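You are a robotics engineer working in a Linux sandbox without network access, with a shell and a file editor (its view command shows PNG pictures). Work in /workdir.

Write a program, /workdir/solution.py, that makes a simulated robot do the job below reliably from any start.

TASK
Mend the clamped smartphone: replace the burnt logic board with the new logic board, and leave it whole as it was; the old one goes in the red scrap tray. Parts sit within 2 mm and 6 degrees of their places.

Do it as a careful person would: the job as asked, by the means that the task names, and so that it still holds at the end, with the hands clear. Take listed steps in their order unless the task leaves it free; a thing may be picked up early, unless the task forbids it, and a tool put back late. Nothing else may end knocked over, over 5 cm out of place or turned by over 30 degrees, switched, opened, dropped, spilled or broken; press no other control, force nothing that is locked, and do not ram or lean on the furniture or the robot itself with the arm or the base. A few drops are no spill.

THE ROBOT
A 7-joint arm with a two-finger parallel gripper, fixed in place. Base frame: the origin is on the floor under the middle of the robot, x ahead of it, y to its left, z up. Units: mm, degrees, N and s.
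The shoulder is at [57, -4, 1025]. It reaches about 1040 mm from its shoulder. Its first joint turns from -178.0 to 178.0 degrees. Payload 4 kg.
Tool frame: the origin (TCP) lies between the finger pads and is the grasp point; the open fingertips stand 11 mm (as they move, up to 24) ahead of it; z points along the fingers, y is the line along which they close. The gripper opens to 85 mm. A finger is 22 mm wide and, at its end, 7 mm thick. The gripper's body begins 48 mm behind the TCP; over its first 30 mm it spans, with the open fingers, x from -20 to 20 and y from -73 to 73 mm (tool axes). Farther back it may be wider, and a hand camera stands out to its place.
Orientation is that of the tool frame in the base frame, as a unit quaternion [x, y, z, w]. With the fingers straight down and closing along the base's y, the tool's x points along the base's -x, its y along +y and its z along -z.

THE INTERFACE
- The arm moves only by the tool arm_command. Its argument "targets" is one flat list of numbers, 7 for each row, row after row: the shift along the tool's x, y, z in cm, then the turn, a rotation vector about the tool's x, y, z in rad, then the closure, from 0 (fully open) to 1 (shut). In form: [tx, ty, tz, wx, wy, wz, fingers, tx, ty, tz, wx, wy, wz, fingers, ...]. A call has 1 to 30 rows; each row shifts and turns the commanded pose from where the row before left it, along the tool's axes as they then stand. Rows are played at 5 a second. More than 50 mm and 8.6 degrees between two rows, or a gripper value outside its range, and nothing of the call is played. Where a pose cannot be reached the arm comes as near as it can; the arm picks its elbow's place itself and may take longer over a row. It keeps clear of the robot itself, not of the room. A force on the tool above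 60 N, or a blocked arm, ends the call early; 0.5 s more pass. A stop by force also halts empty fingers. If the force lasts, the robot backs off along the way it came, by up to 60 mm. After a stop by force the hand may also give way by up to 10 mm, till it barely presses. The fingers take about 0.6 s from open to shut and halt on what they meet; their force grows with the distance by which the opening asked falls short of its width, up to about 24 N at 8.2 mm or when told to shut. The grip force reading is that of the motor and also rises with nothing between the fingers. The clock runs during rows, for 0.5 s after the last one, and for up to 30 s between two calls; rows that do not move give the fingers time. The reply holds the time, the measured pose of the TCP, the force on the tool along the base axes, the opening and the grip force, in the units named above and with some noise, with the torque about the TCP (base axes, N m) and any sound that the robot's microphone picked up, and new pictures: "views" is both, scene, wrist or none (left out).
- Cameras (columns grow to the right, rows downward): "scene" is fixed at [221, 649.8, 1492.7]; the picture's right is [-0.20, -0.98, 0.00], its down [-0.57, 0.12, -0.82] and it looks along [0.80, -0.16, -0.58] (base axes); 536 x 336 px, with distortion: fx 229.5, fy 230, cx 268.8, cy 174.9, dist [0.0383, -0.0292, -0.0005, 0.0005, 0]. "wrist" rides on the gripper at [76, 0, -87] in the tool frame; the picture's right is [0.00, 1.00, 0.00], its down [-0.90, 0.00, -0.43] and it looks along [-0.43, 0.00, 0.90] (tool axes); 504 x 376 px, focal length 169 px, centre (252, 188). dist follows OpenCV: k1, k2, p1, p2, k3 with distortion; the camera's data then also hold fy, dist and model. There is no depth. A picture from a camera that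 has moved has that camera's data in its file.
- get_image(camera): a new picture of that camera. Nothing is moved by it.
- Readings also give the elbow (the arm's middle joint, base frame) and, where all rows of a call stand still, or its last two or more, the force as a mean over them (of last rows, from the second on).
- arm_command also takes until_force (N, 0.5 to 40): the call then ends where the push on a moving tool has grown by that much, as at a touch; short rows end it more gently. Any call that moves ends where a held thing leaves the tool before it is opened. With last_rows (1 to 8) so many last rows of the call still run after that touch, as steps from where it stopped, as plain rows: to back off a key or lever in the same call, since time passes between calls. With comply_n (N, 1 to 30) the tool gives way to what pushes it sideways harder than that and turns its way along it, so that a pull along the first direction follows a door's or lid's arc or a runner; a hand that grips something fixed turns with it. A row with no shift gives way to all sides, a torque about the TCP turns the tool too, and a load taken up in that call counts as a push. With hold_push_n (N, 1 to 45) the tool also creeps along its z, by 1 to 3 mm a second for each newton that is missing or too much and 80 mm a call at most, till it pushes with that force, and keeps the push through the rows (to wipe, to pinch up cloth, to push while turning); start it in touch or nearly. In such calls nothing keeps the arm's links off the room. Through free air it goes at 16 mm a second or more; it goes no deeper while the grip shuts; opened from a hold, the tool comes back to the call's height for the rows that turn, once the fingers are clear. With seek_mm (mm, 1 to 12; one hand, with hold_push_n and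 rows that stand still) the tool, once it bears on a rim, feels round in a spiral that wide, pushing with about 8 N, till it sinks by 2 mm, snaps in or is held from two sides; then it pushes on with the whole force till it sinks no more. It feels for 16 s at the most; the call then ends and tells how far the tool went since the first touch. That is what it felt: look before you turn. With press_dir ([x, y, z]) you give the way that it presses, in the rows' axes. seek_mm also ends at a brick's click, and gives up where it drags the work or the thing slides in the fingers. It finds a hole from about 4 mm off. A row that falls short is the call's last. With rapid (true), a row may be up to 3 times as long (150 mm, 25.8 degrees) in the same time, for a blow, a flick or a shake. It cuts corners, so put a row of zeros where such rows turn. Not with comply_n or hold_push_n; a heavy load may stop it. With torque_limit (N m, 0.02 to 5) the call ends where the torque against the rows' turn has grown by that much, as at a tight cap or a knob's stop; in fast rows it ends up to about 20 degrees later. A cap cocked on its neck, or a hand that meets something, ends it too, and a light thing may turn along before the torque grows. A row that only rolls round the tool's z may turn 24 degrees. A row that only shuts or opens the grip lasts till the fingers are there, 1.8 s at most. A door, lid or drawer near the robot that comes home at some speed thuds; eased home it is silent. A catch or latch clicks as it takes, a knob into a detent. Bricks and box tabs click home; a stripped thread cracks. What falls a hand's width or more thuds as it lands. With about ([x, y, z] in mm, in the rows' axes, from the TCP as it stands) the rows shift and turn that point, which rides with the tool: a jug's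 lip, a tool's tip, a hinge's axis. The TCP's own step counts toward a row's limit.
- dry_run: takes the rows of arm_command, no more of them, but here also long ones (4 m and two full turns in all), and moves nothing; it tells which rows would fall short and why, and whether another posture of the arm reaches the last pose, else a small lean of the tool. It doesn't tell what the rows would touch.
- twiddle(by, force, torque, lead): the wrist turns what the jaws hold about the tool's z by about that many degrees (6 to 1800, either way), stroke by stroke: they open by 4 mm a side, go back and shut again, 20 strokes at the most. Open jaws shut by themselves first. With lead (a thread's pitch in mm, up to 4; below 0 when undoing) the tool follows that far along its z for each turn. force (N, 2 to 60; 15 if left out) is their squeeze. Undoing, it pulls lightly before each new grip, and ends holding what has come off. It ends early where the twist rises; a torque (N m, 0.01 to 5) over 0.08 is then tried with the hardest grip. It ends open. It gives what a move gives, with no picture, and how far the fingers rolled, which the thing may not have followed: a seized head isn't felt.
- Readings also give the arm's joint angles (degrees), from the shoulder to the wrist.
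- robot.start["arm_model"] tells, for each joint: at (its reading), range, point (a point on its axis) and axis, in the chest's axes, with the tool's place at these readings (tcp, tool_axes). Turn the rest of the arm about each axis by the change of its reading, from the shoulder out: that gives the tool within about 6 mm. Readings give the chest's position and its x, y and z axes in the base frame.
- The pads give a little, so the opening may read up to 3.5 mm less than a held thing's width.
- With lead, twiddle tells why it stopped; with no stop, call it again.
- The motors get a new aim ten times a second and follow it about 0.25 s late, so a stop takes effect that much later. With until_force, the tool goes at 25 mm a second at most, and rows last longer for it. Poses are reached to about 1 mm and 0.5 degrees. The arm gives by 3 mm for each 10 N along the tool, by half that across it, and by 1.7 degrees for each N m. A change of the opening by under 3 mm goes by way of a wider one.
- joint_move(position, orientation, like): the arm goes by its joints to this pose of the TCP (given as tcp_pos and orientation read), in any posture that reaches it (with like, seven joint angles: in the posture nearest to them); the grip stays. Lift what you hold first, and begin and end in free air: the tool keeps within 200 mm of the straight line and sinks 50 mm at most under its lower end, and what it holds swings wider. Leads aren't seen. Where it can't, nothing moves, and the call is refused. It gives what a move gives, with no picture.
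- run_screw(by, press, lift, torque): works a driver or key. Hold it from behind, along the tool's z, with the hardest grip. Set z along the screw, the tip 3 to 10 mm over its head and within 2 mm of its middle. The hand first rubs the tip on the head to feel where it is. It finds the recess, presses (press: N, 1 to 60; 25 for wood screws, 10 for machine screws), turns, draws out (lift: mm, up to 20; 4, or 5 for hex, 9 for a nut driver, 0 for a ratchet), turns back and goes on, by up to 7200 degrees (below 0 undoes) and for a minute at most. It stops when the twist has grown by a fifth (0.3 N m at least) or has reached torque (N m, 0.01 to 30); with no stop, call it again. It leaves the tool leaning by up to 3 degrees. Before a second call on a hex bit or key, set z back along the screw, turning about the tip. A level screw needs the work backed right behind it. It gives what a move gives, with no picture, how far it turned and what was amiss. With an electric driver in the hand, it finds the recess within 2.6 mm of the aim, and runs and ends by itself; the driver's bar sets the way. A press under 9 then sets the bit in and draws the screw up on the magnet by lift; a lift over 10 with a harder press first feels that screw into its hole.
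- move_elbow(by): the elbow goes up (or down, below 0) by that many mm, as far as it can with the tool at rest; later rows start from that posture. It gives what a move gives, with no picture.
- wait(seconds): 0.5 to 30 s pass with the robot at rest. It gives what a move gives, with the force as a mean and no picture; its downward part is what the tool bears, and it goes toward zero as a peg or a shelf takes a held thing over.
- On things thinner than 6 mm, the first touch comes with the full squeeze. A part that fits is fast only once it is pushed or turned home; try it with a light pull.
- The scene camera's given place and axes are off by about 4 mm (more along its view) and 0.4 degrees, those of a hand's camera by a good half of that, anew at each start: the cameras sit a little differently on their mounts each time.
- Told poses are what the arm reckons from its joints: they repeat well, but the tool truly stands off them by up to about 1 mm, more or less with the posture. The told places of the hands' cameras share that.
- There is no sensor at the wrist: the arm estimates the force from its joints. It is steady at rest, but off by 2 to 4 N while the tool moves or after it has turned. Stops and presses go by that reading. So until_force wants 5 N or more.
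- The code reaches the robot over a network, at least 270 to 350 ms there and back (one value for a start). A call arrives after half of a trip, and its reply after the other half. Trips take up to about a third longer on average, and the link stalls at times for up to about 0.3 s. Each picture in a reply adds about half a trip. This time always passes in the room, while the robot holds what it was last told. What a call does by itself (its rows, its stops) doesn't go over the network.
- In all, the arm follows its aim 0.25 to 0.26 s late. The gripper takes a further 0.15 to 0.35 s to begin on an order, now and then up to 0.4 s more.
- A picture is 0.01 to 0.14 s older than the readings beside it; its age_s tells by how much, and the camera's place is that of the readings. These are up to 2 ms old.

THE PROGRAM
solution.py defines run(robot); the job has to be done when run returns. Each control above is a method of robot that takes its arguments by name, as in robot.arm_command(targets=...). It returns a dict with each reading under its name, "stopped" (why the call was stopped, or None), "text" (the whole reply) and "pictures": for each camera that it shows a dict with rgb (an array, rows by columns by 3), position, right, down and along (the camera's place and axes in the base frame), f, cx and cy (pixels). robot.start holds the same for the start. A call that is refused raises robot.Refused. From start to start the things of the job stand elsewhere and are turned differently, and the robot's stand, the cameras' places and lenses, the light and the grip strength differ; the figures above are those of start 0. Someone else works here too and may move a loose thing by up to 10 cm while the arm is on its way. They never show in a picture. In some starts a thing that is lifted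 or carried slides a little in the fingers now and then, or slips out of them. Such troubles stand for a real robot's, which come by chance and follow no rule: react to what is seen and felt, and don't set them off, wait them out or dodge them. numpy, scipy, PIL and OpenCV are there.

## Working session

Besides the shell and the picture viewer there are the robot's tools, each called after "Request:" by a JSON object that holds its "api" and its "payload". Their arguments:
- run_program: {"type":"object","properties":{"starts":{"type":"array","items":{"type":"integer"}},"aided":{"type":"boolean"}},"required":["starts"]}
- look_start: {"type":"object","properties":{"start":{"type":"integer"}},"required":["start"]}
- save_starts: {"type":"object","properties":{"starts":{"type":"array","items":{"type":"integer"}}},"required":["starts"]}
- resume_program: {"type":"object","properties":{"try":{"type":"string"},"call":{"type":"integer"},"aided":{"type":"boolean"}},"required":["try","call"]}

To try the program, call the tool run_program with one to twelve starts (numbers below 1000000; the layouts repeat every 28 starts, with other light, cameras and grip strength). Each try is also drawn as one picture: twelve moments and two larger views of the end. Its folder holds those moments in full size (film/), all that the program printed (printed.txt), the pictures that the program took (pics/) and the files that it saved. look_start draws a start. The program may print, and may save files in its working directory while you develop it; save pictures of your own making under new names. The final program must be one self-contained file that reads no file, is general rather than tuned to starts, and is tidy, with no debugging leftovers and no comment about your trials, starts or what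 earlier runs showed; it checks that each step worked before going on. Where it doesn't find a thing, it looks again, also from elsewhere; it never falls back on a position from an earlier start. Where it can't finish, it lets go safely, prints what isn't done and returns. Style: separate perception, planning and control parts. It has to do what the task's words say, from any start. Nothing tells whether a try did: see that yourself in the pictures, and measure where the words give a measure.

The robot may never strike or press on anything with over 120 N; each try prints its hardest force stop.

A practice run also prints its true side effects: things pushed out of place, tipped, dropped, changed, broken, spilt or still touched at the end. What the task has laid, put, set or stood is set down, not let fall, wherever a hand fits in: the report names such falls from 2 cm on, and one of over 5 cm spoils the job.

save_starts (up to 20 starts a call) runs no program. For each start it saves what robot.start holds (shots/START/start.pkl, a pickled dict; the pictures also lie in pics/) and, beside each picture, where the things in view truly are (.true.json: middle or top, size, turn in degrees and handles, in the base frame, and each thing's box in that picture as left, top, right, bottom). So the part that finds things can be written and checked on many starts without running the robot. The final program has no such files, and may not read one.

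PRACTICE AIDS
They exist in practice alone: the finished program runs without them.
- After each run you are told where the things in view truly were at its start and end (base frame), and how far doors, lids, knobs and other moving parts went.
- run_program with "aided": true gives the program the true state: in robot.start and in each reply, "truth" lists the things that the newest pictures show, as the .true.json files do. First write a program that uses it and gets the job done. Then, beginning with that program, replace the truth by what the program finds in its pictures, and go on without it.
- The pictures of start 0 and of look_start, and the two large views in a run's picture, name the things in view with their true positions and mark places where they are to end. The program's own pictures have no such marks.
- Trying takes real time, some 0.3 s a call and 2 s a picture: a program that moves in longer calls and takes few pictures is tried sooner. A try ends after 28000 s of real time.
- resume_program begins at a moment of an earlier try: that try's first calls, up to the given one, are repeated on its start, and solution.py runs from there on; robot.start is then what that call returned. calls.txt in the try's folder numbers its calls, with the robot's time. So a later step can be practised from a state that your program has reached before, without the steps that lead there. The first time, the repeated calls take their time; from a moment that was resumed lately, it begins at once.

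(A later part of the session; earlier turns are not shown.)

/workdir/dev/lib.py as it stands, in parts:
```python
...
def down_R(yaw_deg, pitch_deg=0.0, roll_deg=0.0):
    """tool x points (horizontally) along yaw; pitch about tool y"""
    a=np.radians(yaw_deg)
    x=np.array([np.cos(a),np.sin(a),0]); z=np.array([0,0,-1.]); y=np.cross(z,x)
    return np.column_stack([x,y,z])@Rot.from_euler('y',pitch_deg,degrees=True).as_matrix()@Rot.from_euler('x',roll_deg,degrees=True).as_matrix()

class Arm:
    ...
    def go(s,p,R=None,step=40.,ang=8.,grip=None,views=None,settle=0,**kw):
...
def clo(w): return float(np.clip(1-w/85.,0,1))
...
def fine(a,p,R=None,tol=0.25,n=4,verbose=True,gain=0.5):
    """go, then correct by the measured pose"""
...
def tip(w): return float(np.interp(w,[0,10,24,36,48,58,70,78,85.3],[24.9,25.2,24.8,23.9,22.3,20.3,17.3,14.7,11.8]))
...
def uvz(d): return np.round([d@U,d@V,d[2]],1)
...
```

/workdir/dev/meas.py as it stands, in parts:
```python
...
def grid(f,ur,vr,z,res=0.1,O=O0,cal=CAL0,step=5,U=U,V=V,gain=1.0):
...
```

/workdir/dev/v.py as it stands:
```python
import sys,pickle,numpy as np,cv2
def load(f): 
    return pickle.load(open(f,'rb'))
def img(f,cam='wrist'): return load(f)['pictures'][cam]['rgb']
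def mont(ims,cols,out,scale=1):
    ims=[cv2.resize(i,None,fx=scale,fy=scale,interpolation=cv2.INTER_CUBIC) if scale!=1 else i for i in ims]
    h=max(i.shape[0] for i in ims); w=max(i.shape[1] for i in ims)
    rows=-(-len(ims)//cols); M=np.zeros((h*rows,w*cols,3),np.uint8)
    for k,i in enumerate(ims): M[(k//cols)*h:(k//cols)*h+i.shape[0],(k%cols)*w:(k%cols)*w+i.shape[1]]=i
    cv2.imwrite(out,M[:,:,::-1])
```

View /tmp/m1.png

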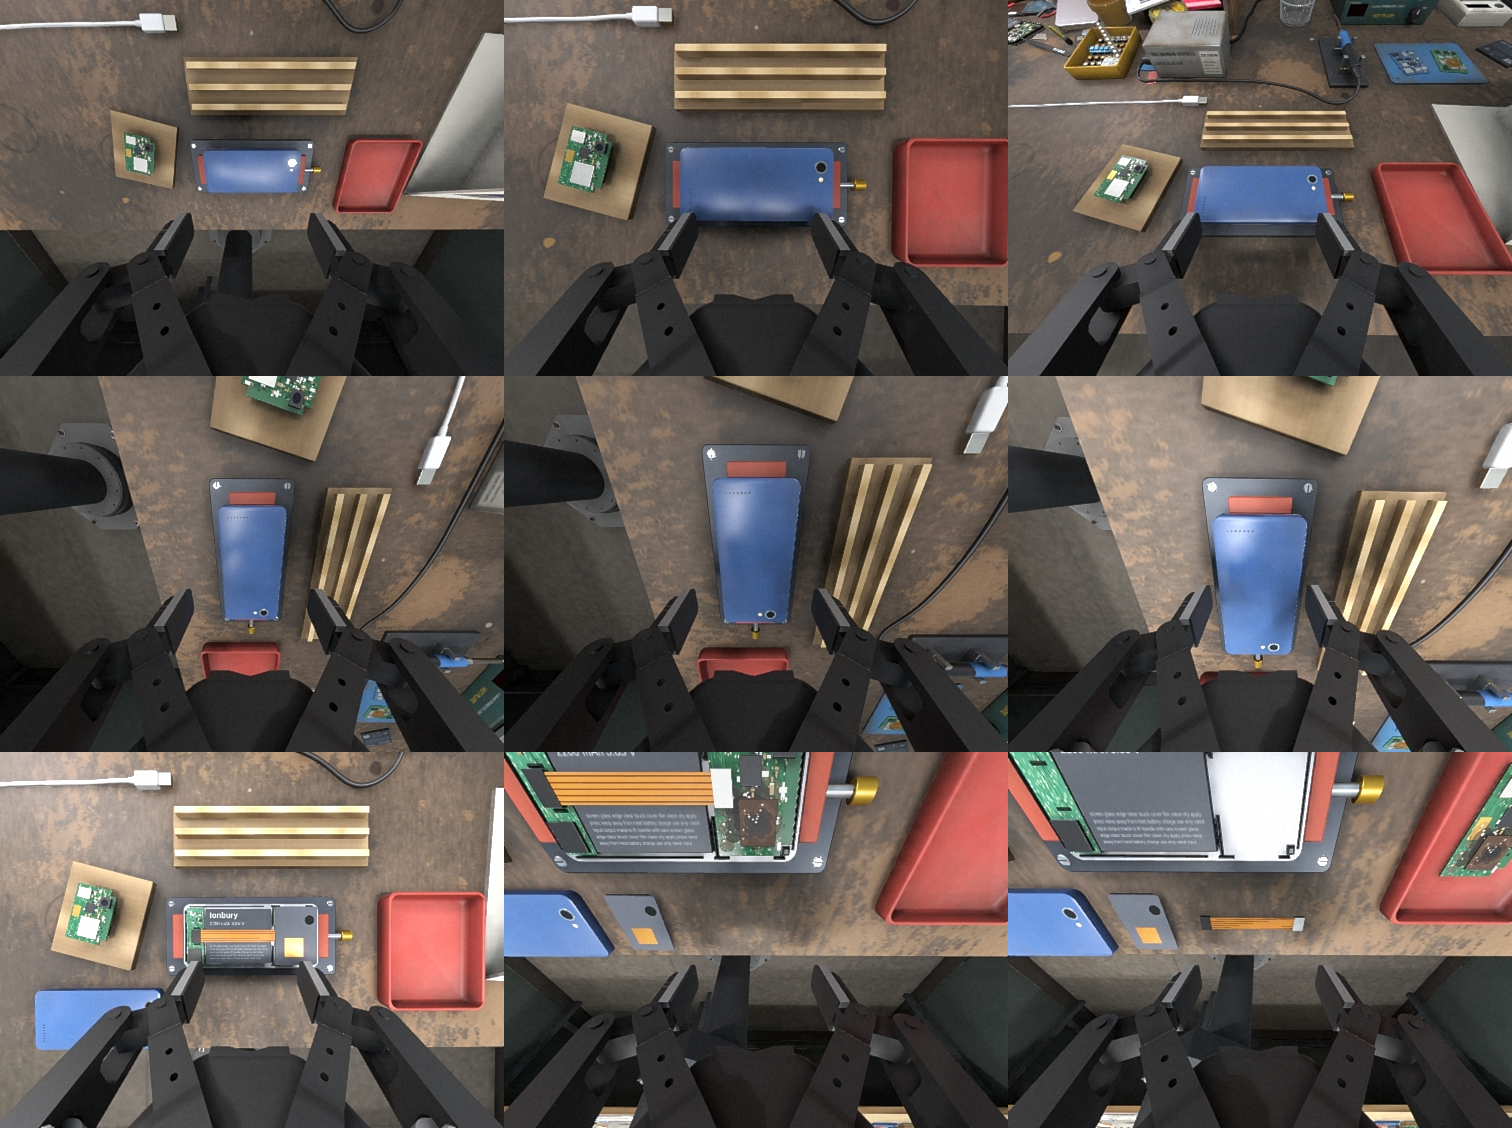

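```bash
cd /workdir; python -c "
import sys; sys.path.insert(0,'dev')
from v import *
fs=['006_start0/g0','006_start0/g1','007_start0/g0','007_start0/g1','011_start0/r1','011_start0/r2','012_start0/b0','012_start0/b1','012_start0/b2']
ims=[]
for f in fs:
    r=load(f'runs/{f}.pkl'); p=r['pictures']['wrist']; print(f,p['position'])
    ims.append(p['rgb'][70:320,130:374])
print(r.keys(), p.keys(), r['text'])
mont(ims,3,'/tmp/m1.png',2.4)
"
```

```text
006_start0/g0 [495.9 492.  887.3]
006_start0/g1 [496.  492.1 887.6]
007_start0/g0 [524.6 463.3 891.3]
007_start0/g1 [524.8 463.6 891.8]
011_start0/r1 [506.4 481.7 878.1]
011_start0/r2 [506.4 482.1 903.4]
012_start0/b0 [523.7 464.6 886.9]
012_start0/b1 [523.8 465.  887.4]
012_start0/b2 [523.5 464.  920.7]
dict_keys(['stopped', 'text', 'taken', 'truth', 'pictures']) dict_keys(['position', 'right', 'down', 'along', 'f', 'cx', 'cy', 'age_s', 'rgb']) taken
```

View /tmp/m1.png

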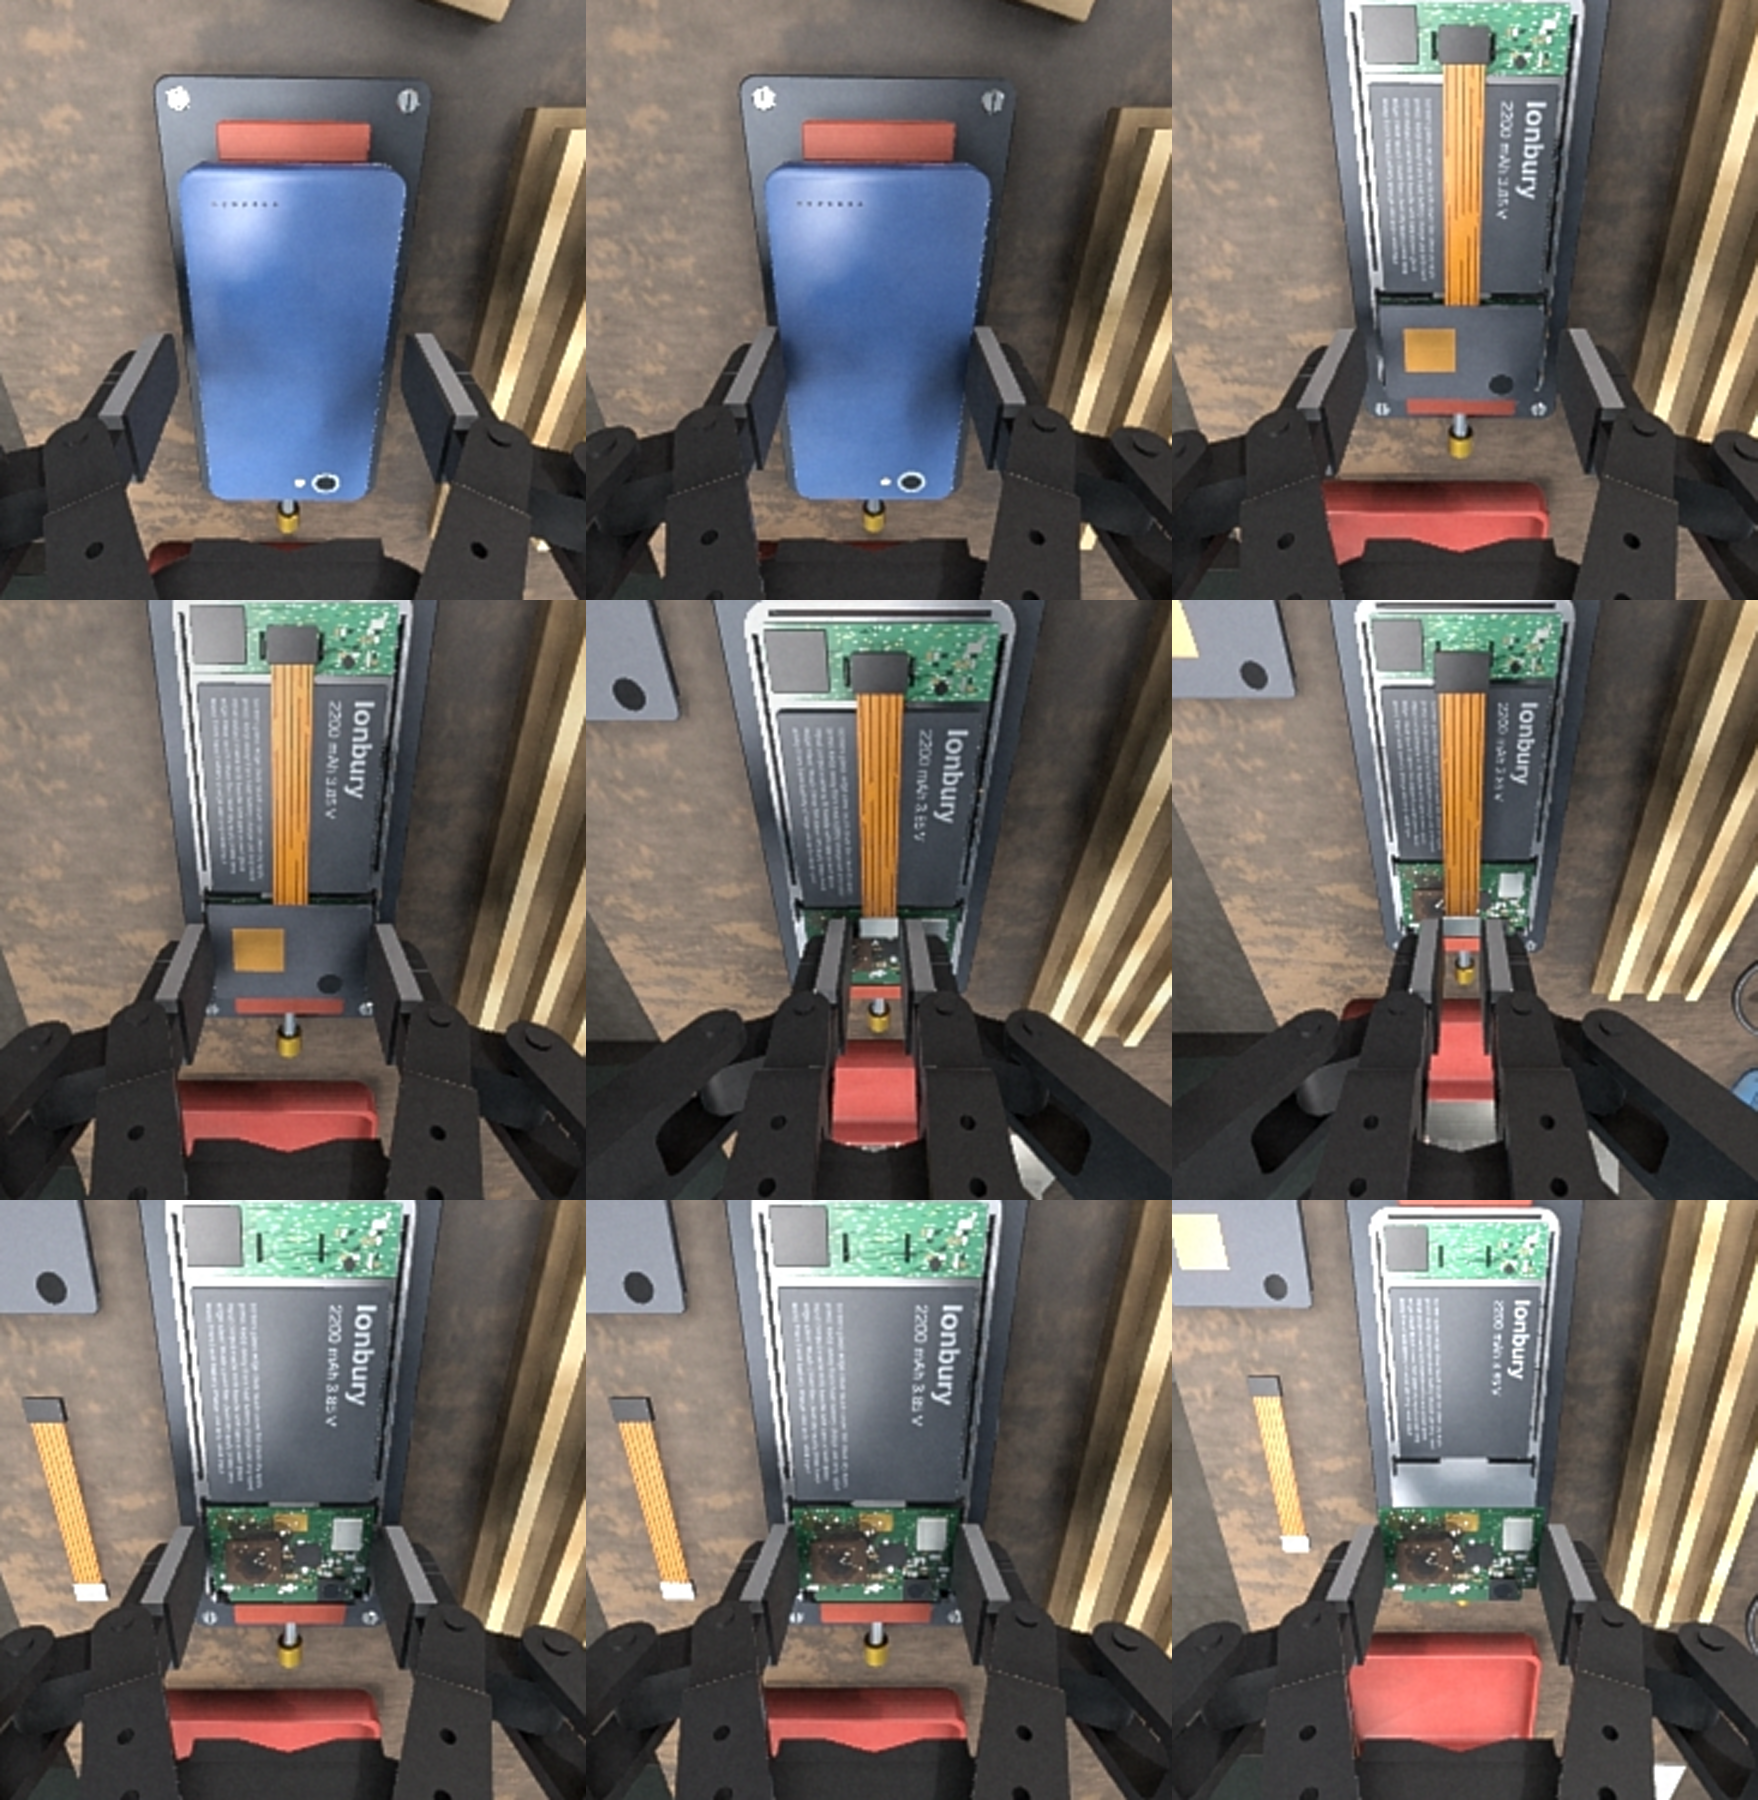

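```bash
cd /workdir; for i in 013 014 015 016; do echo == $i; cut -c1-200 runs/${i}_start0/printed.txt | head -14; done; cat dev/e7.py | head -60; tail -5 runs/012_start0/calls.txt; ls runs/012_start0 runs/012_start0/pics | head -30
```

```text
== 013
(0, 0) [-0.1  0.   7.4] [-0.1  0.1  0.3] [-0.1  0.6  0.1] F [0.8 2.  7.2] ['|', '|'] [([579.0, 411.0, 782.0], -45.0, 0)] 50.8
(0.7, 0) [1.3 0.4 6.9] [0.3 0.1 0.1] [0.2 0.2 0. ] F [-0.6  1.2  8.6] ['|', '|'] [([580.0, 411.0, 782.0], -45.0, 0)] 50.8
(-0.7, 0) [-0.4  0.1  7. ] [-0.3 -0.1 -0.2] [-0.2  0.2 -0.3] F [ 0.4 -2.8  9.8] ['|', '|'] [([579.0, 411.0, 782.0], -45.0, 0)] 50.8
(0, 0.7) [-0.3  1.1  7.4] [0.1 0.4 0. ] [ 0.1  0.5 -0.1] F [-1.7 -2.4  8.4] ['|', '|'] [([580.0, 411.0, 782.0], -45.0, 0)] 50.8
(0, -0.7) [-0.7 -0.8  6.8] [-0.4 -0.4 -0.1] [-0.4 -0.3 -0.1] F [-1.6 -3.   8.3] ['|', '|'] [([579.0, 411.0, 782.0], -45.0, 0)] 50.8
(1.4, 0) [1.8 0.  6.6] [1.9 0.4 5.6] [2.  0.8 5.4] F [ 0.1 -1.6  8.2] ['|', '|'] [([581.0, 410.0, 788.0], -45.0, 0)] 50.8
(-1.4, 0) [-1.7 -0.3  6.6] [-1.4  0.7  3.9] [-1.1  0.5  3.8] F [-0.5 -1.9  7.7] ['|', '|'] [([578.0, 412.0, 786.0], -45.0, 1)] 50.8
(0, 1.4) [0.2 1.6 6.7] [0.2 2.3 5.2] [0.2 0.8 0.2] F [-1.4 -2.5  0. ] ['|', '|'] [([580.0, 411.0, 782.0], -45.0, 0)] 50.8
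(0, -1.4) [-0.5 -1.8  6.9] [ 0.5 -0.5  3.4] [-0.2 -0.4  0.3] F [0.6 4.3 0. ] ['|', '|'] [([579.0, 411.0, 783.0], -45.0, 0)] 50.8
(2.2, 0) [ 2.2 -0.5  7.7] [ 2.2 -0.1  5.1] [2.3 0.3 4.9] F [0.3 0.4 7.1] ['|', '|'] [([581.0, 409.0, 788.0], -45.0, 1)] 50.8
(-2.2, 0) [-1.8 -0.4  6.9] [-2.1  0.7  4.2] [-2.1  0.7  4.1] F [ 1.1 -1.1  7.7] ['|', '|'] [([578.0, 413.0, 786.0], -45.0, 0)] 50.8
(0, 2.2) [-0.   2.   6.3] [0.2 3.  5.3] [ 0.1  0.7 -0.1] F [ 0.2 -2.5  2.6] ['|', '|'] [([580.0, 411.0, 782.0], -45.0, 0)] 50.8
(0, 0) [0.6 0.  7. ] [ 0.4 -0.4  0. ] [ 0.4 -0.2 -0.2] F [ 1.  -3.7  8.6] ['|', '|'] [([579.0, 411.0, 782.0], -45.0, 0)] 50.8
== 014
(0, 0) [-0.1 -0.6  6.9] [-0.1  0.4  0. ] [ 0.   0.4 -0.2] F [-0.5 -1.   7.4] ['heard: snap', '|', '|', 'heard: pop'] [([544.0, 446.0, 784.0], -45.0, 0)] 11.9
(0.7, 0) [1.2 0.4 6.6] [-0.2 -0.1  0.4] [-0.1 -0.1  0.2] F [-3.  -2.6  6.6] ['heard: snap', '|', '|', 'heard: pop'] [([544.0, 446.0, 784.0], -45.0, 0)] 11.9
(-0.7, 0) [-0.2  0.2  7.2] [0.1 0.2 0.1] [ 0.1  0.1 -0.1] F [ 2.5 -1.4  7. ] ['heard: snap', '|', '|', 'heard: pop'] [([544.0, 446.0, 784.0], -45.0, 0)] 11.9
(0, 0.7) [0.4 0.4 7.6] [0.1 0.6 0.2] [0.3 0.4 0. ] F [-0.5 -3.8  7.5] ['heard: snap', '|', '|', 'heard: pop'] [([544.0, 446.0, 784.0], -45.0, 0)] 11.9
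(0, -0.7) [-0.6 -0.8  7. ] [-0.1  0.1  0.3] [0.  0.  0.1] F [-2.5 -0.2  5.2] ['heard: snap', '|', '|', 'heard: pop'] [([544.0, 446.0, 784.0], -45.0, 0)] 11.9
(1.4, 0) [1.4 0.  6.8] [0.2 0.1 0.1] [ 0.2  0.1 -0.1] F [-1.1  0.6  5.3] ['heard: snap', '|', '|', 'heard: pop'] [([544.0, 446.0, 784.0], -45.0, 0)] 11.9
(-1.4, 0) [-1.8 -0.1  7.4] [ 0.4 -0.1  0.1] [ 0.4 -0.  -0.1] F [ 0.9 -1.8  5.3] ['heard: snap', '|', '|', 'heard: pop'] [([544.0, 446.0, 784.0], -45.0, 0)] 11.9
(0, 1.4) [-0.4  1.8  6.8] [0.2 0.9 0. ] [ 0.2  1.1 -0.2] F [-0.6 -4.   6.8] ['heard: snap', '|', '|', 'heard: pop'] [([544.0, 446.0, 784.0], -44.0, 0)] 11.9
(0, -1.4) [ 0.7 -0.8  7.5] [ 0.1 -0.4 -0.1] [ 0.1 -0.4 -0.3] F [-0.8  1.6  6.5] ['heard: snap', '|', '|', 'heard: pop'] [([544.0, 446.0, 784.0], -46.0, 0)] 11.9
(2.2, 0) [ 2.1 -0.1  7. ] [ 0.9 -0.1  0.2] [ 0.8 -0.1 -0.1] F [-3.7 -1.8  4.4] ['heard: snap', '|', '|', 'heard: pop'] [([544.0, 446.0, 784.0], -45.0, 0)] 11.9
(-2.2, 0) [-1.4  0.   7.6] [-0.4 -0.   0.1] [-0.4  0.2 -0.1] F [ 1.4 -2.6  6.2] ['heard: snap', '|', '|', 'heard: pop'] [([543.0, 447.0, 784.0], -45.0, 0)] 11.9
(0, 2.2) [-0.3  2.1  7. ] [-0.3  1.7  0. ] [-0.2  1.8 -0.1] F [ 0.1 -5.1  5.2] ['heard: snap', '|', '|', 'heard: pop'] [([544.0, 448.0, 784.0], -45.0, 1)] 11.9
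(0, 0) [-0.1 -0.4  7.2] [ 0.2 -0.2  0.1] [ 0.4 -0.2 -0.1] F [ 1.2 -1.9  6.9] ['heard: snap', '|', '|', 'heard: pop'] [([544.0, 446.0, 784.0], -45.0, 0)] 11.9
== 015
(0, 0) [-0.3  0.1  6.2] [-0.6 -0.   0.1] [-0.6 -0.   0.1] F [-1.2 -1.9  9.2] ['heard: snap', '|', '|', 'heard: pop'] [([579.0, 411.0, 784.0], -45.0, 0)] 50.8
(0.7, 0) [0.9 0.4 6.9] [-0.5 -0.1  0.2] [-0.5 -0.1  0.2] F [-3.5 -1.   7. ] ['heard: snap', '|', '|', 'heard: pop'] [([579.0, 411.0, 784.0], -45.0, 0)] 50.8
(-0.7, 0) [-0.7  0.4  7.4] [-0.6  0.1  0.2] [-0.6  0.1  0.2] F [-2.4 -4.1 10.2] ['heard: snap', '|', '|', 'heard: pop'] [([579.0, 411.0, 784.0], -46.0, 0)] 50.8
(0, 0.7) [-0.5  0.4  7.6] [-0.6  0.1  0.1] [-0.6  0.2  0.1] F [-2.2 -3.8  9.1] ['heard: snap', '|', '|', 'heard: pop'] [([579.0, 411.0, 784.0], -45.0, 0)] 50.8
(0, -0.7) [-0.3 -1.   6.9] [-0.6 -0.   0.2] [-0.6 -0.1  0.1] F [-2.  -0.6 10. ] ['heard: snap', '|', '|', 'heard: pop'] [([579.0, 411.0, 784.0], -46.0, 0)] 50.8
(1.4, 0) [1.3 0.5 6.8] [1.7 0.7 2.7] [-0.5  0.2  0.3] F [-1.3 -3.   5.4] ['|', 'heard: snap', '|', 'heard: pop'] [([579.0, 411.0, 784.0], -45.0, 0)] 50.8
(-1.4, 0) [-1.1 -0.4  7.5] [-0.6 -0.1  0.5] [-0.6 -0.1  0.4] F [ 0.5 -0.4 10.8] ['heard: snap', '|', '|', 'heard: pop'] [([579.0, 411.0, 784.0], -46.0, 0)] 50.8
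(0, 1.4) [-0.5  1.9  7.1] [-0.6  0.4  0.6] [-0.6  0.1  0.3] F [-1.2 -7.3  8.5] ['heard: snap', '|', '|', 'heard: pop'] [([579.0, 411.0, 784.0], -45.0, 0)] 50.8
(0, -1.4) [-0.4 -1.3  6.7] [-1.  -0.   0.4] [-1.  -0.   0.4] F [-1.2 -1.6 10.3] ['heard: snap', '|', '|', 'heard: pop'] [([579.0, 411.0, 784.0], -45.0, 0)] 50.8
(2.2, 0) [ 2.5 -0.2  7.6] [2.5 0.5 2.1] [2.8 0.1 1.7] F [-0.8  1.4  9.7] ['|', '|'] [([582.0, 408.0, 786.0], -46.0, 0)] 50.8
(-2.2, 0) [-2.2 -0.4  7.2] [-1.1  0.2  0.5] [-1.1  0.1  0.5] F [ 0.4 -2.5  7.6] ['heard: snap', '|', '|', 'heard: pop'] [([579.0, 411.0, 784.0], -45.0, 0)] 50.8
(0, 2.2) [-0.2  2.8  7.3] [-0.3  2.   1.7] [-0.1  3.  -0.2] F [-4.1 -1.   6.6] ['|', '|'] [([582.0, 412.0, 784.0], -45.0, 0)] 50.8
(0, 0) [-0.1 -0.6  7. ] [-1.1 -0.1  0.3] [-1.1 -0.1  0.3] F [-2.2 -3.3  8.1] ['heard: snap', '|', '|', 'heard: pop'] [([579.0, 411.0, 784.0], -45.0, 0)] 50.8
== 016
(0, 0) [-0.2  0.2 10.2] [-0.4  0.2 -0.1] [-0.4  0.2 -0.1] F [ 1.3 -5.2 11.7] ['heard: snap', '|', '|', 'heard: pop'] [([551.0, 439.0, 784.0], -45.0, 0)] 58.0
(0.7, 0) [ 0.2 -0.5 10.2] [-0.1  0.2  0.1] [-0.1  0.4  0. ] F [-1.9 -2.  11.9] ['heard: snap', '|', '|', 'heard: pop, pop'] [([551.0, 439.0, 784.0], -45.0, 0)] 58.0
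(-0.7, 0) [-0.6 -0.1 10.1] [-0.3  0.3 -0.1] [-0.4  0.4 -0.2] F [-1.  -4.3 12.5] ['heard: snap', '|', '|', 'heard: pop'] [([551.0, 439.0, 784.0], -45.0, 0)] 58.0
(0, 0.7) [ 0.2  0.5 10.3] [-0.1  0.1 -0.1] [-0.2  0.2 -0.2] F [ 0.  -6.  11.8] ['heard: snap', '|', '|', 'heard: pop'] [([551.0, 439.0, 784.0], -45.0, 0)] 58.0
(0, -0.7) [-0.6 -0.6 10.5] [-0.4  0.3 -0.3] [-0.6  0.1 -0.5] F [ 2.5 -0.2  9.8] ['heard: snap', '|', '|', 'heard: pop'] [([551.0, 439.0, 784.0], -45.0, 0)] 58.0
(1.4, 0) [ 1.  -0.4 10.4] [0.5 0.1 2. ] [1.1 0.3 0.4] F [-3.1 -2.6  9.9] ['|', '|'] [([553.0, 438.0, 785.0], -45.0, 1)] 58.0
(-1.4, 0) [-0.7 -0.6 10.4] [-0.6  0.4 -0.6] [-0.6  0.4 -0.6] F [-0.9 -3.1  8.7] ['heard: snap', '|', '|', 'heard: pop'] [([551.0, 439.0, 784.0], -45.0, 0)] 58.0
(0, 1.4) [-0.8  1.1 10.6] [-0.4  0.7  0.4] [-0.4  0.3 -0.5] F [-0.8 -9.  11.6] ['|', 'heard: snap', '|', 'heard: pop'] [([551.0, 439.0, 784.0], -45.0, 0)] 58.0
(0, -1.4) [ 0.  -1.7  9.8] [ 0.1 -1.1  3.2] [-0.4  0.1 -0.8] F [2.1 1.3 4.7] ['|', 'heard: snap', '|', 'heard: pop'] [([551.0, 439.0, 784.0], -45.0, 0)] 58.0
(2.2, 0) [ 1.6 -0.3  9.9] [ 2.4 -0.1  1.6] [ 2.3  0.4 -0.4] F [ 1.4 -1.4  7.9] ['|', '|'] [([553.0, 437.0, 784.0], -45.0, 1)] 58.0
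(-2.2, 0) [-1.5  0.1  9.8] [-1.2  0.5  2.2] [-2.5  0.8  0.4] F [-0.2 -1.1  9.6] ['|', '|'] [([550.0, 440.0, 785.0], -45.0, 2)] 58.0
(0, 2.2) [ 0.1  2.6 10.1] [-0.1  2.   2.9] [-0.2  2.6  2.6] F [-1.3 -1.5 12.6] ['|', '|'] [([553.0, 440.0, 787.0], -45.0, 1)] 58.0
(0, 0) [ 0.4 -0.5  9.5] [-0.1  0.1 -0.9] [-0.4  0.2 -1. ] F [-0.  -5.3 10.2] ['heard: snap, snap', '|', '|', 'heard: pop'] [([551.0, 439.0, 784.0], -45.0, 0)] 58.0
def run(robot):
    a=Arm(robot); a.grip=clo(8)
    P=np.array([551.4,438.6,0])
    W=lambda u,v,z: P+U*u+V*v+Z*z
    N=['ribbon','logic']
    a.go(a.p+U*45-V*80); a.show()
    a.go(a.p-Z*35,step=10); a.go(a.p-Z*25,step=2,until_force=5); a.show('down'); r=a.snap('r0'); truth(r,N)
    grip(a,clo(18)); a.go(a.p+Z*70); grip(a,0); a.show()
    closeups(a,W,'c')
    a.cam_go(W(-30,-8,875),down_R(45,-12),settle=1); r=a.snap('c4'); truth(r,N)
    R=down_R(135)
    probe(a,'rim',W(38.4,-0.4,784),R,55.5)
    a.go(a.p+Z*0.8); a.show(); a.snap('b0')
    grip(a,clo(45)); a.show('gripped'); extra(a); a.snap('b1')
    if not 50<a.last['gripper_width']<52: return
    for i in range(3):
        a.go(a.p+Z*1.5,settle=2); a.show('pull'); extra(a)
    a.go(a.p+Z*30,step=4,until_force=10); a.show(); r=a.snap('b2'); truth(r,N)
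    if a.last['stopped']: return
    a.go(W(172,-15,830)); a.show()
    a.go(W(172,-15,770),step=3,until_force=6); a.show('down'); extra(a)
    grip(a,clo(58)); a.sync(); a.go(a.p+Z*70); grip(a,0); a.show()
    a.go(W(60,0,860))
    closeups(a,W,'d')
    a.cam_go(W(0,0,930),down_R(45,25),settle=1); r=a.snap('d4'); truth(r,N)
201 334.1 s arm_command
202 334.4 s get_image
203 335.9 s arm_command
204 338.1 s arm_command
205 338.5 s get_image
runs/012_start0:
b0.pkl
b1.pkl
b2.pkl
c0.pkl
c1.pkl
c2.pkl
c3.pkl
c4.pkl
calls.txt
d0.pkl
d1.pkl
d2.pkl
d3.pkl
d4.pkl
film
film.png
pics
printed.txt
r0.pkl
solution.py

runs/012_start0/pics:
172_wrist.json
172_wrist.png
176_wrist.json
176_wrist.png
184_wrist.json
184_wrist.png
189_wrist.json
```

```bash
cd /workdir; cat > dev/e9.py <<'EOF'
def run(robot):
    a=Arm(robot)
    P=np.array([551.4,438.6,0])
    W=lambda u,v,z: P+U*u+V*v+Z*z
    R=down_R(135); w=53
    a.go(W(38,0,880),R); a.go(W(38,0,830),R,grip=clo(w),settle=3)
    for u in [33,35,36,37,38,39,40,41,42,44]:
        fine(a,W(u,-0.4,787.5+tip(w)),R,n=3,verbose=False)
        a.go(a.p-Z*13,step=1,until_force=5); d=np.array(a.last['tcp_pos'])-P
        print(u,uvz(d),'tip',round(d[2]-tip(a.last['gripper_width']),1),a.last['gripper_width'])
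        a.go(W(u,-0.4,790+tip(w)))
    a.go(W(38,0,880),R)
EOF
cat dev/lib.py dev/e9.py > solution.py
python -c "
import sys; sys.path.insert(0,'dev')
from meas import *
ims=[grid(f'runs/012_start0/d{i}.pkl',(10,70),(-33,33),784,res=0.1) for i in (0,1,2)]+[grid(f'runs/007_start0/a{i}.pkl',(10,70),(-33,33),784,res=0.1) for i in (0,1,2)]
mont(ims,3,'/tmp/m1.png')
"
```

```text
(no output)
```

Request:
{"api": "resume_program", "payload": {"try": "runs/012_start0", "call": 205, "aided": true}}

```text
start 0: the program ran to its end; ended at 426 s after 63 calls; force stops 0; side effects: none; picture: runs/017_start0/film.png
truly, at the start (base frame, mm): new logic board middle [463.0, 555.0, 779.0], turned -60.0 degrees; back shell middle [551.0, 439.0, 784.0], turned -45.0 degrees; red scrap tray top [662.0, 306.0, 764.0], turned -45.0 degrees
truly, at the end (base frame, mm): new logic board middle [463.0, 555.0, 779.0], turned -60.0 degrees; ribbon connector middle [519.0, 359.0, 761.0], turned -45.0 degrees; board guard middle [459.0, 418.0, 762.0], turned -45.0 degrees; back shell middle [388.0, 487.0, 764.0], turned -45.0 degrees; burnt logic board middle [663.0, 306.0, 767.0], turned -45.0 degrees; red scrap tray top [662.0, 306.0, 764.0], turned -45.0 degrees; ribbed rest middle [634.0, 493.0, 768.0], turned -45.0 degrees; red scrap tray middle [662.0, 306.0, 769.0], turned -45.0 degrees; small block rest middle [463.0, 555.0, 768.0], turned -60.0 degrees; soldering iron cord middle [664.0, 596.0, 765.0]; data cable USB plug middle [590.0, 617.0, 764.0], turned -45.0 degrees; soldering iron middle [831.0, 528.0, 785.0], turned 45.0 degrees; iron rest middle [824.0, 520.0, 776.0], turned -45.0 degrees; soldering station middle [652.0, 707.0, 783.0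], turned -45.0 degrees; sim tray middle [578.0, 714.0, 761.0], turned -124.0 degrees; blue repair board middle [900.0, 438.0, 765.0], turned -36.0 degrees
truly, parts that move: soldering station dial turns from 0 (shut) to 140 (open) degrees: 0 at the start, 0 to 0 on the way, 0 at the end
33 [3.35e+01 3.00e-01 8.02e+02] tip 780.9 54.0
35 [3.530e+01 5.000e-01 8.024e+02] tip 781.2 53.6
36 [ 36.2  -0.  804. ] tip 782.8 53.6
37 [ 3.660e+01 -6.000e-01  8.041e+02] tip 782.9 53.6
38 [ 3.790e+01 -3.000e-01  8.032e+02] tip 782.0 53.6
39 [3.960e+01 4.000e-01 8.018e+02] tip 780.8 54.4
40 [4.000e+01 6.000e-01 8.021e+02] tip 781.0 54.0
41 [4.130e+01 6.000e-01 8.023e+02] tip 781.1 53.6
42 [4.190e+01 6.000e-01 8.024e+02] tip 781.2 53.6
44 [4.430e+01 3.000e-01 8.021e+02] tip 781.0 54.0
```

View /tmp/m1.png

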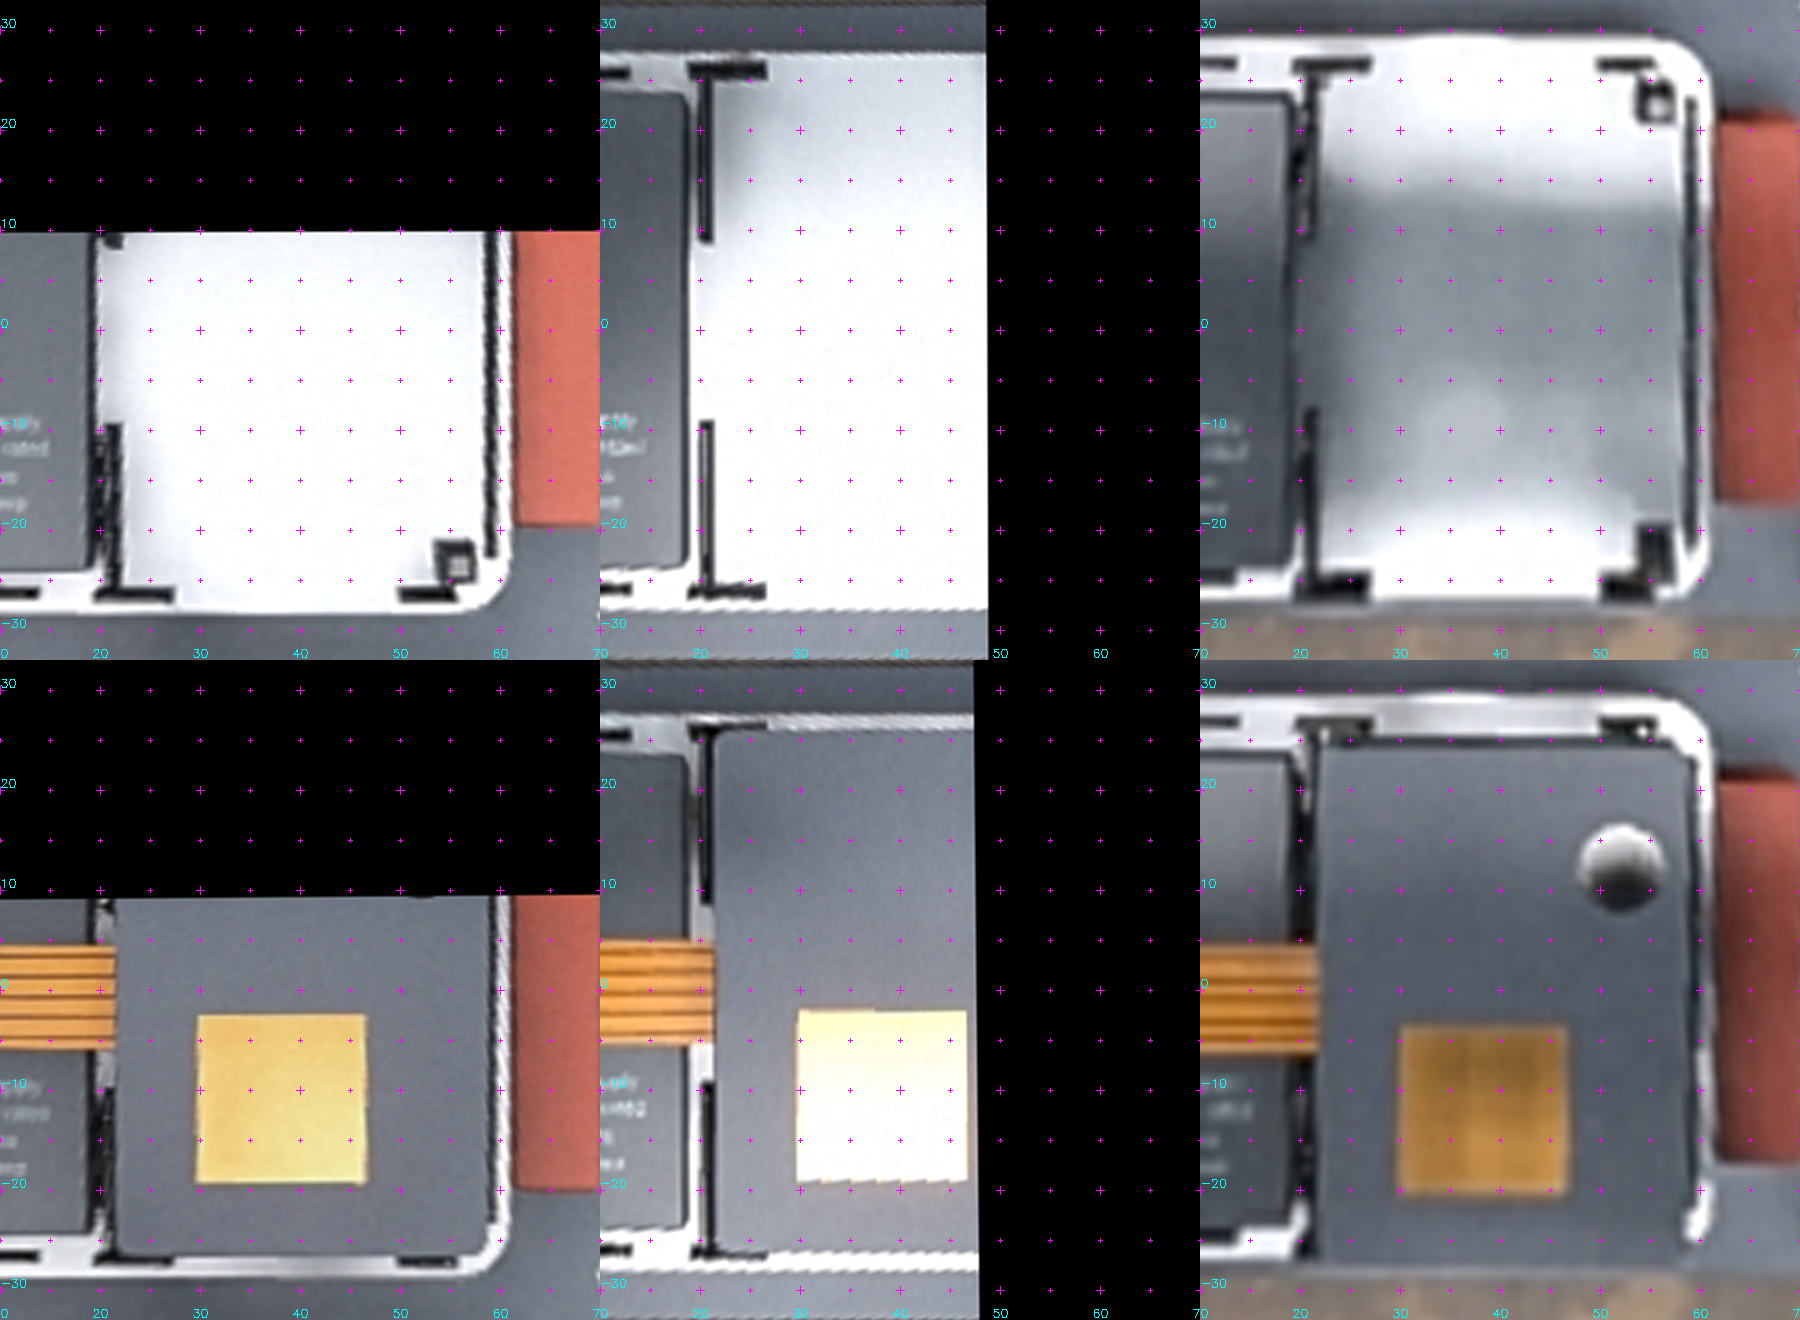

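```bash
cd /workdir; cat > dev/e9.py <<'EOF'
def run(robot):
    np.set_printoptions(suppress=True)
    a=Arm(robot)
    P=np.array([551.4,438.6,0])
    W=lambda u,v,z: P+U*u+V*v+Z*z
    R=down_R(135); w=50.3
    a.go(W(38,0,880),R); a.go(W(38,0,830),R,grip=clo(w),settle=3)
    for u in [34,37,37.5,38,38.5,39,39.5,40,43]:
        fine(a,W(u,-0.4,787.5+tip(w)),R,n=3,verbose=False)
        a.go(a.p-Z*15,step=1,until_force=6); d=np.array(a.last['tcp_pos'])-P
        print(u,uvz(d),'tip',round(d[2]-tip(a.last['gripper_width']),1),a.last['gripper_width'],a.last['ft_force'])
        a.go(W(u,-0.4,790+tip(w)))
    for pitch in (-20,):
      R=down_R(135,pitch); c=R@np.array([11,0,tip(w)])
      for u in [24,28,30,32,34,36,38,40,52]:
        a.go(W(u,-0.4,792)-c,R)
        fine(a,W(u,-0.4,787.5)-c,R,n=2,verbose=False)
        a.go(a.p-Z*15,step=1,until_force=6); d=np.array(a.last['tcp_pos'])-P+c
        print(pitch,u,uvz(d),a.last['gripper_width'],a.last['ft_force'])
        a.go(W(u,-0.4,792)-c)
    a.go(W(38,0,880),R)
EOF
cat dev/lib.py dev/e9.py > solution.py
```

```text
(no output)
```

Request:
{"api": "resume_program", "payload": {"try": "runs/012_start0", "call": 205, "aided": true}}

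```text
start 0: the program ran to its end; ended at 498 s after 110 calls; force stops 0; side effects: none; picture: runs/018_start0/film.png
truly, at the start (base frame, mm): new logic board middle [463.0, 555.0, 779.0], turned -60.0 degrees; back shell middle [551.0, 439.0, 784.0], turned -45.0 degrees; red scrap tray top [662.0, 306.0, 764.0], turned -45.0 degrees
truly, at the end (base frame, mm): new logic board middle [463.0, 555.0, 779.0], turned -60.0 degrees; ribbon connector middle [519.0, 359.0, 761.0], turned -45.0 degrees; board guard middle [459.0, 418.0, 762.0], turned -45.0 degrees; back shell middle [388.0, 487.0, 764.0], turned -45.0 degrees; burnt logic board middle [663.0, 306.0, 767.0], turned -45.0 degrees; red scrap tray top [662.0, 306.0, 764.0], turned -45.0 degrees; ribbed rest middle [634.0, 493.0, 768.0], turned -45.0 degrees; red scrap tray middle [662.0, 306.0, 769.0], turned -45.0 degrees; small block rest middle [463.0, 555.0, 768.0], turned -60.0 degrees; soldering iron cord middle [664.0, 596.0, 765.0]; data cable USB plug middle [590.0, 617.0, 764.0], turned -45.0 degrees; soldering iron middle [831.0, 528.0, 785.0], turned 45.0 degrees; iron rest middle [824.0, 520.0, 776.0], turned -45.0 degrees; soldering station middle [652.0, 707.0, 783.0], turned -45.0 degrees; sim tray middle [578.0, 714.0, 761.0], turned -124.0 degrees; blue repair board middle [900.0, 438.0, 765.0], turned -36.0 degrees
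truly, parts that move: soldering station dial turns from 0 (shut) to 140 (open) degrees: 0 at the start, 0 to 0 on the way, 0 at the end
34 [ 33.5  -0.3 805. ] tip 783.2 50.4 [0.3, 0.2, 3.1]
37 [ 37.7  -0.1 801. ] tip 779.2 50.4 [-0.6, -1.2, 1.4]
37.5 [ 37.4   0.1 804.5] tip 782.7 50.4 [-0.5, -1.2, 1.4]
38 [ 38.3  -0.7 800.9] tip 779.1 50.4 [0.5, -2.3, 0.2]
38.5 [ 38.5  -0.4 801. ] tip 779.2 50.4 [0.7, -1.7, 3.5]
39 [ 38.7  -0.1 804. ] tip 782.2 50.4 [1.5, 0.0, 3.2]
39.5 [ 39.5   0.5 804.9] tip 783.1 50.4 [1.0, 0.1, 2.1]
40 [ 40.1   0.1 804.9] tip 783.1 50.4 [0.2, -1.4, 3.1]
43 [ 42.9   0.3 805. ] tip 783.2 50.4 [1.4, 0.5, 2.8]
-20 24 [ 23.6  -0.  783.9] 50.4 [0.4, -0.2, 0.1]
-20 28 [ 28.2   0.2 779.6] 50.4 [-2.6, 1.2, 1.5]
-20 30 [ 30.2   0.1 779.5] 50.4 [-1.6, 1.5, 2.4]
-20 32 [ 31.7  -0.4 779.7] 50.4 [0.8, -0.7, 1.5]
-20 34 [ 34.1   0.2 779.5] 50.4 [-1.1, -0.6, 0.1]
-20 36 [ 36.4   0.1 779.4] 50.4 [-1.6, -0.7, -0.4]
-20 38 [ 38.1   0.4 779.2] 50.8 [-1.6, -0.7, 5.3]
-20 40 [ 40.1   0.3 779.7] 50.4 [-0.8, -1.5, -1.2]
-20 52 [ 51.6   0.3 783.4] 50.4 [-0.6, 0.4, 2.9]
```

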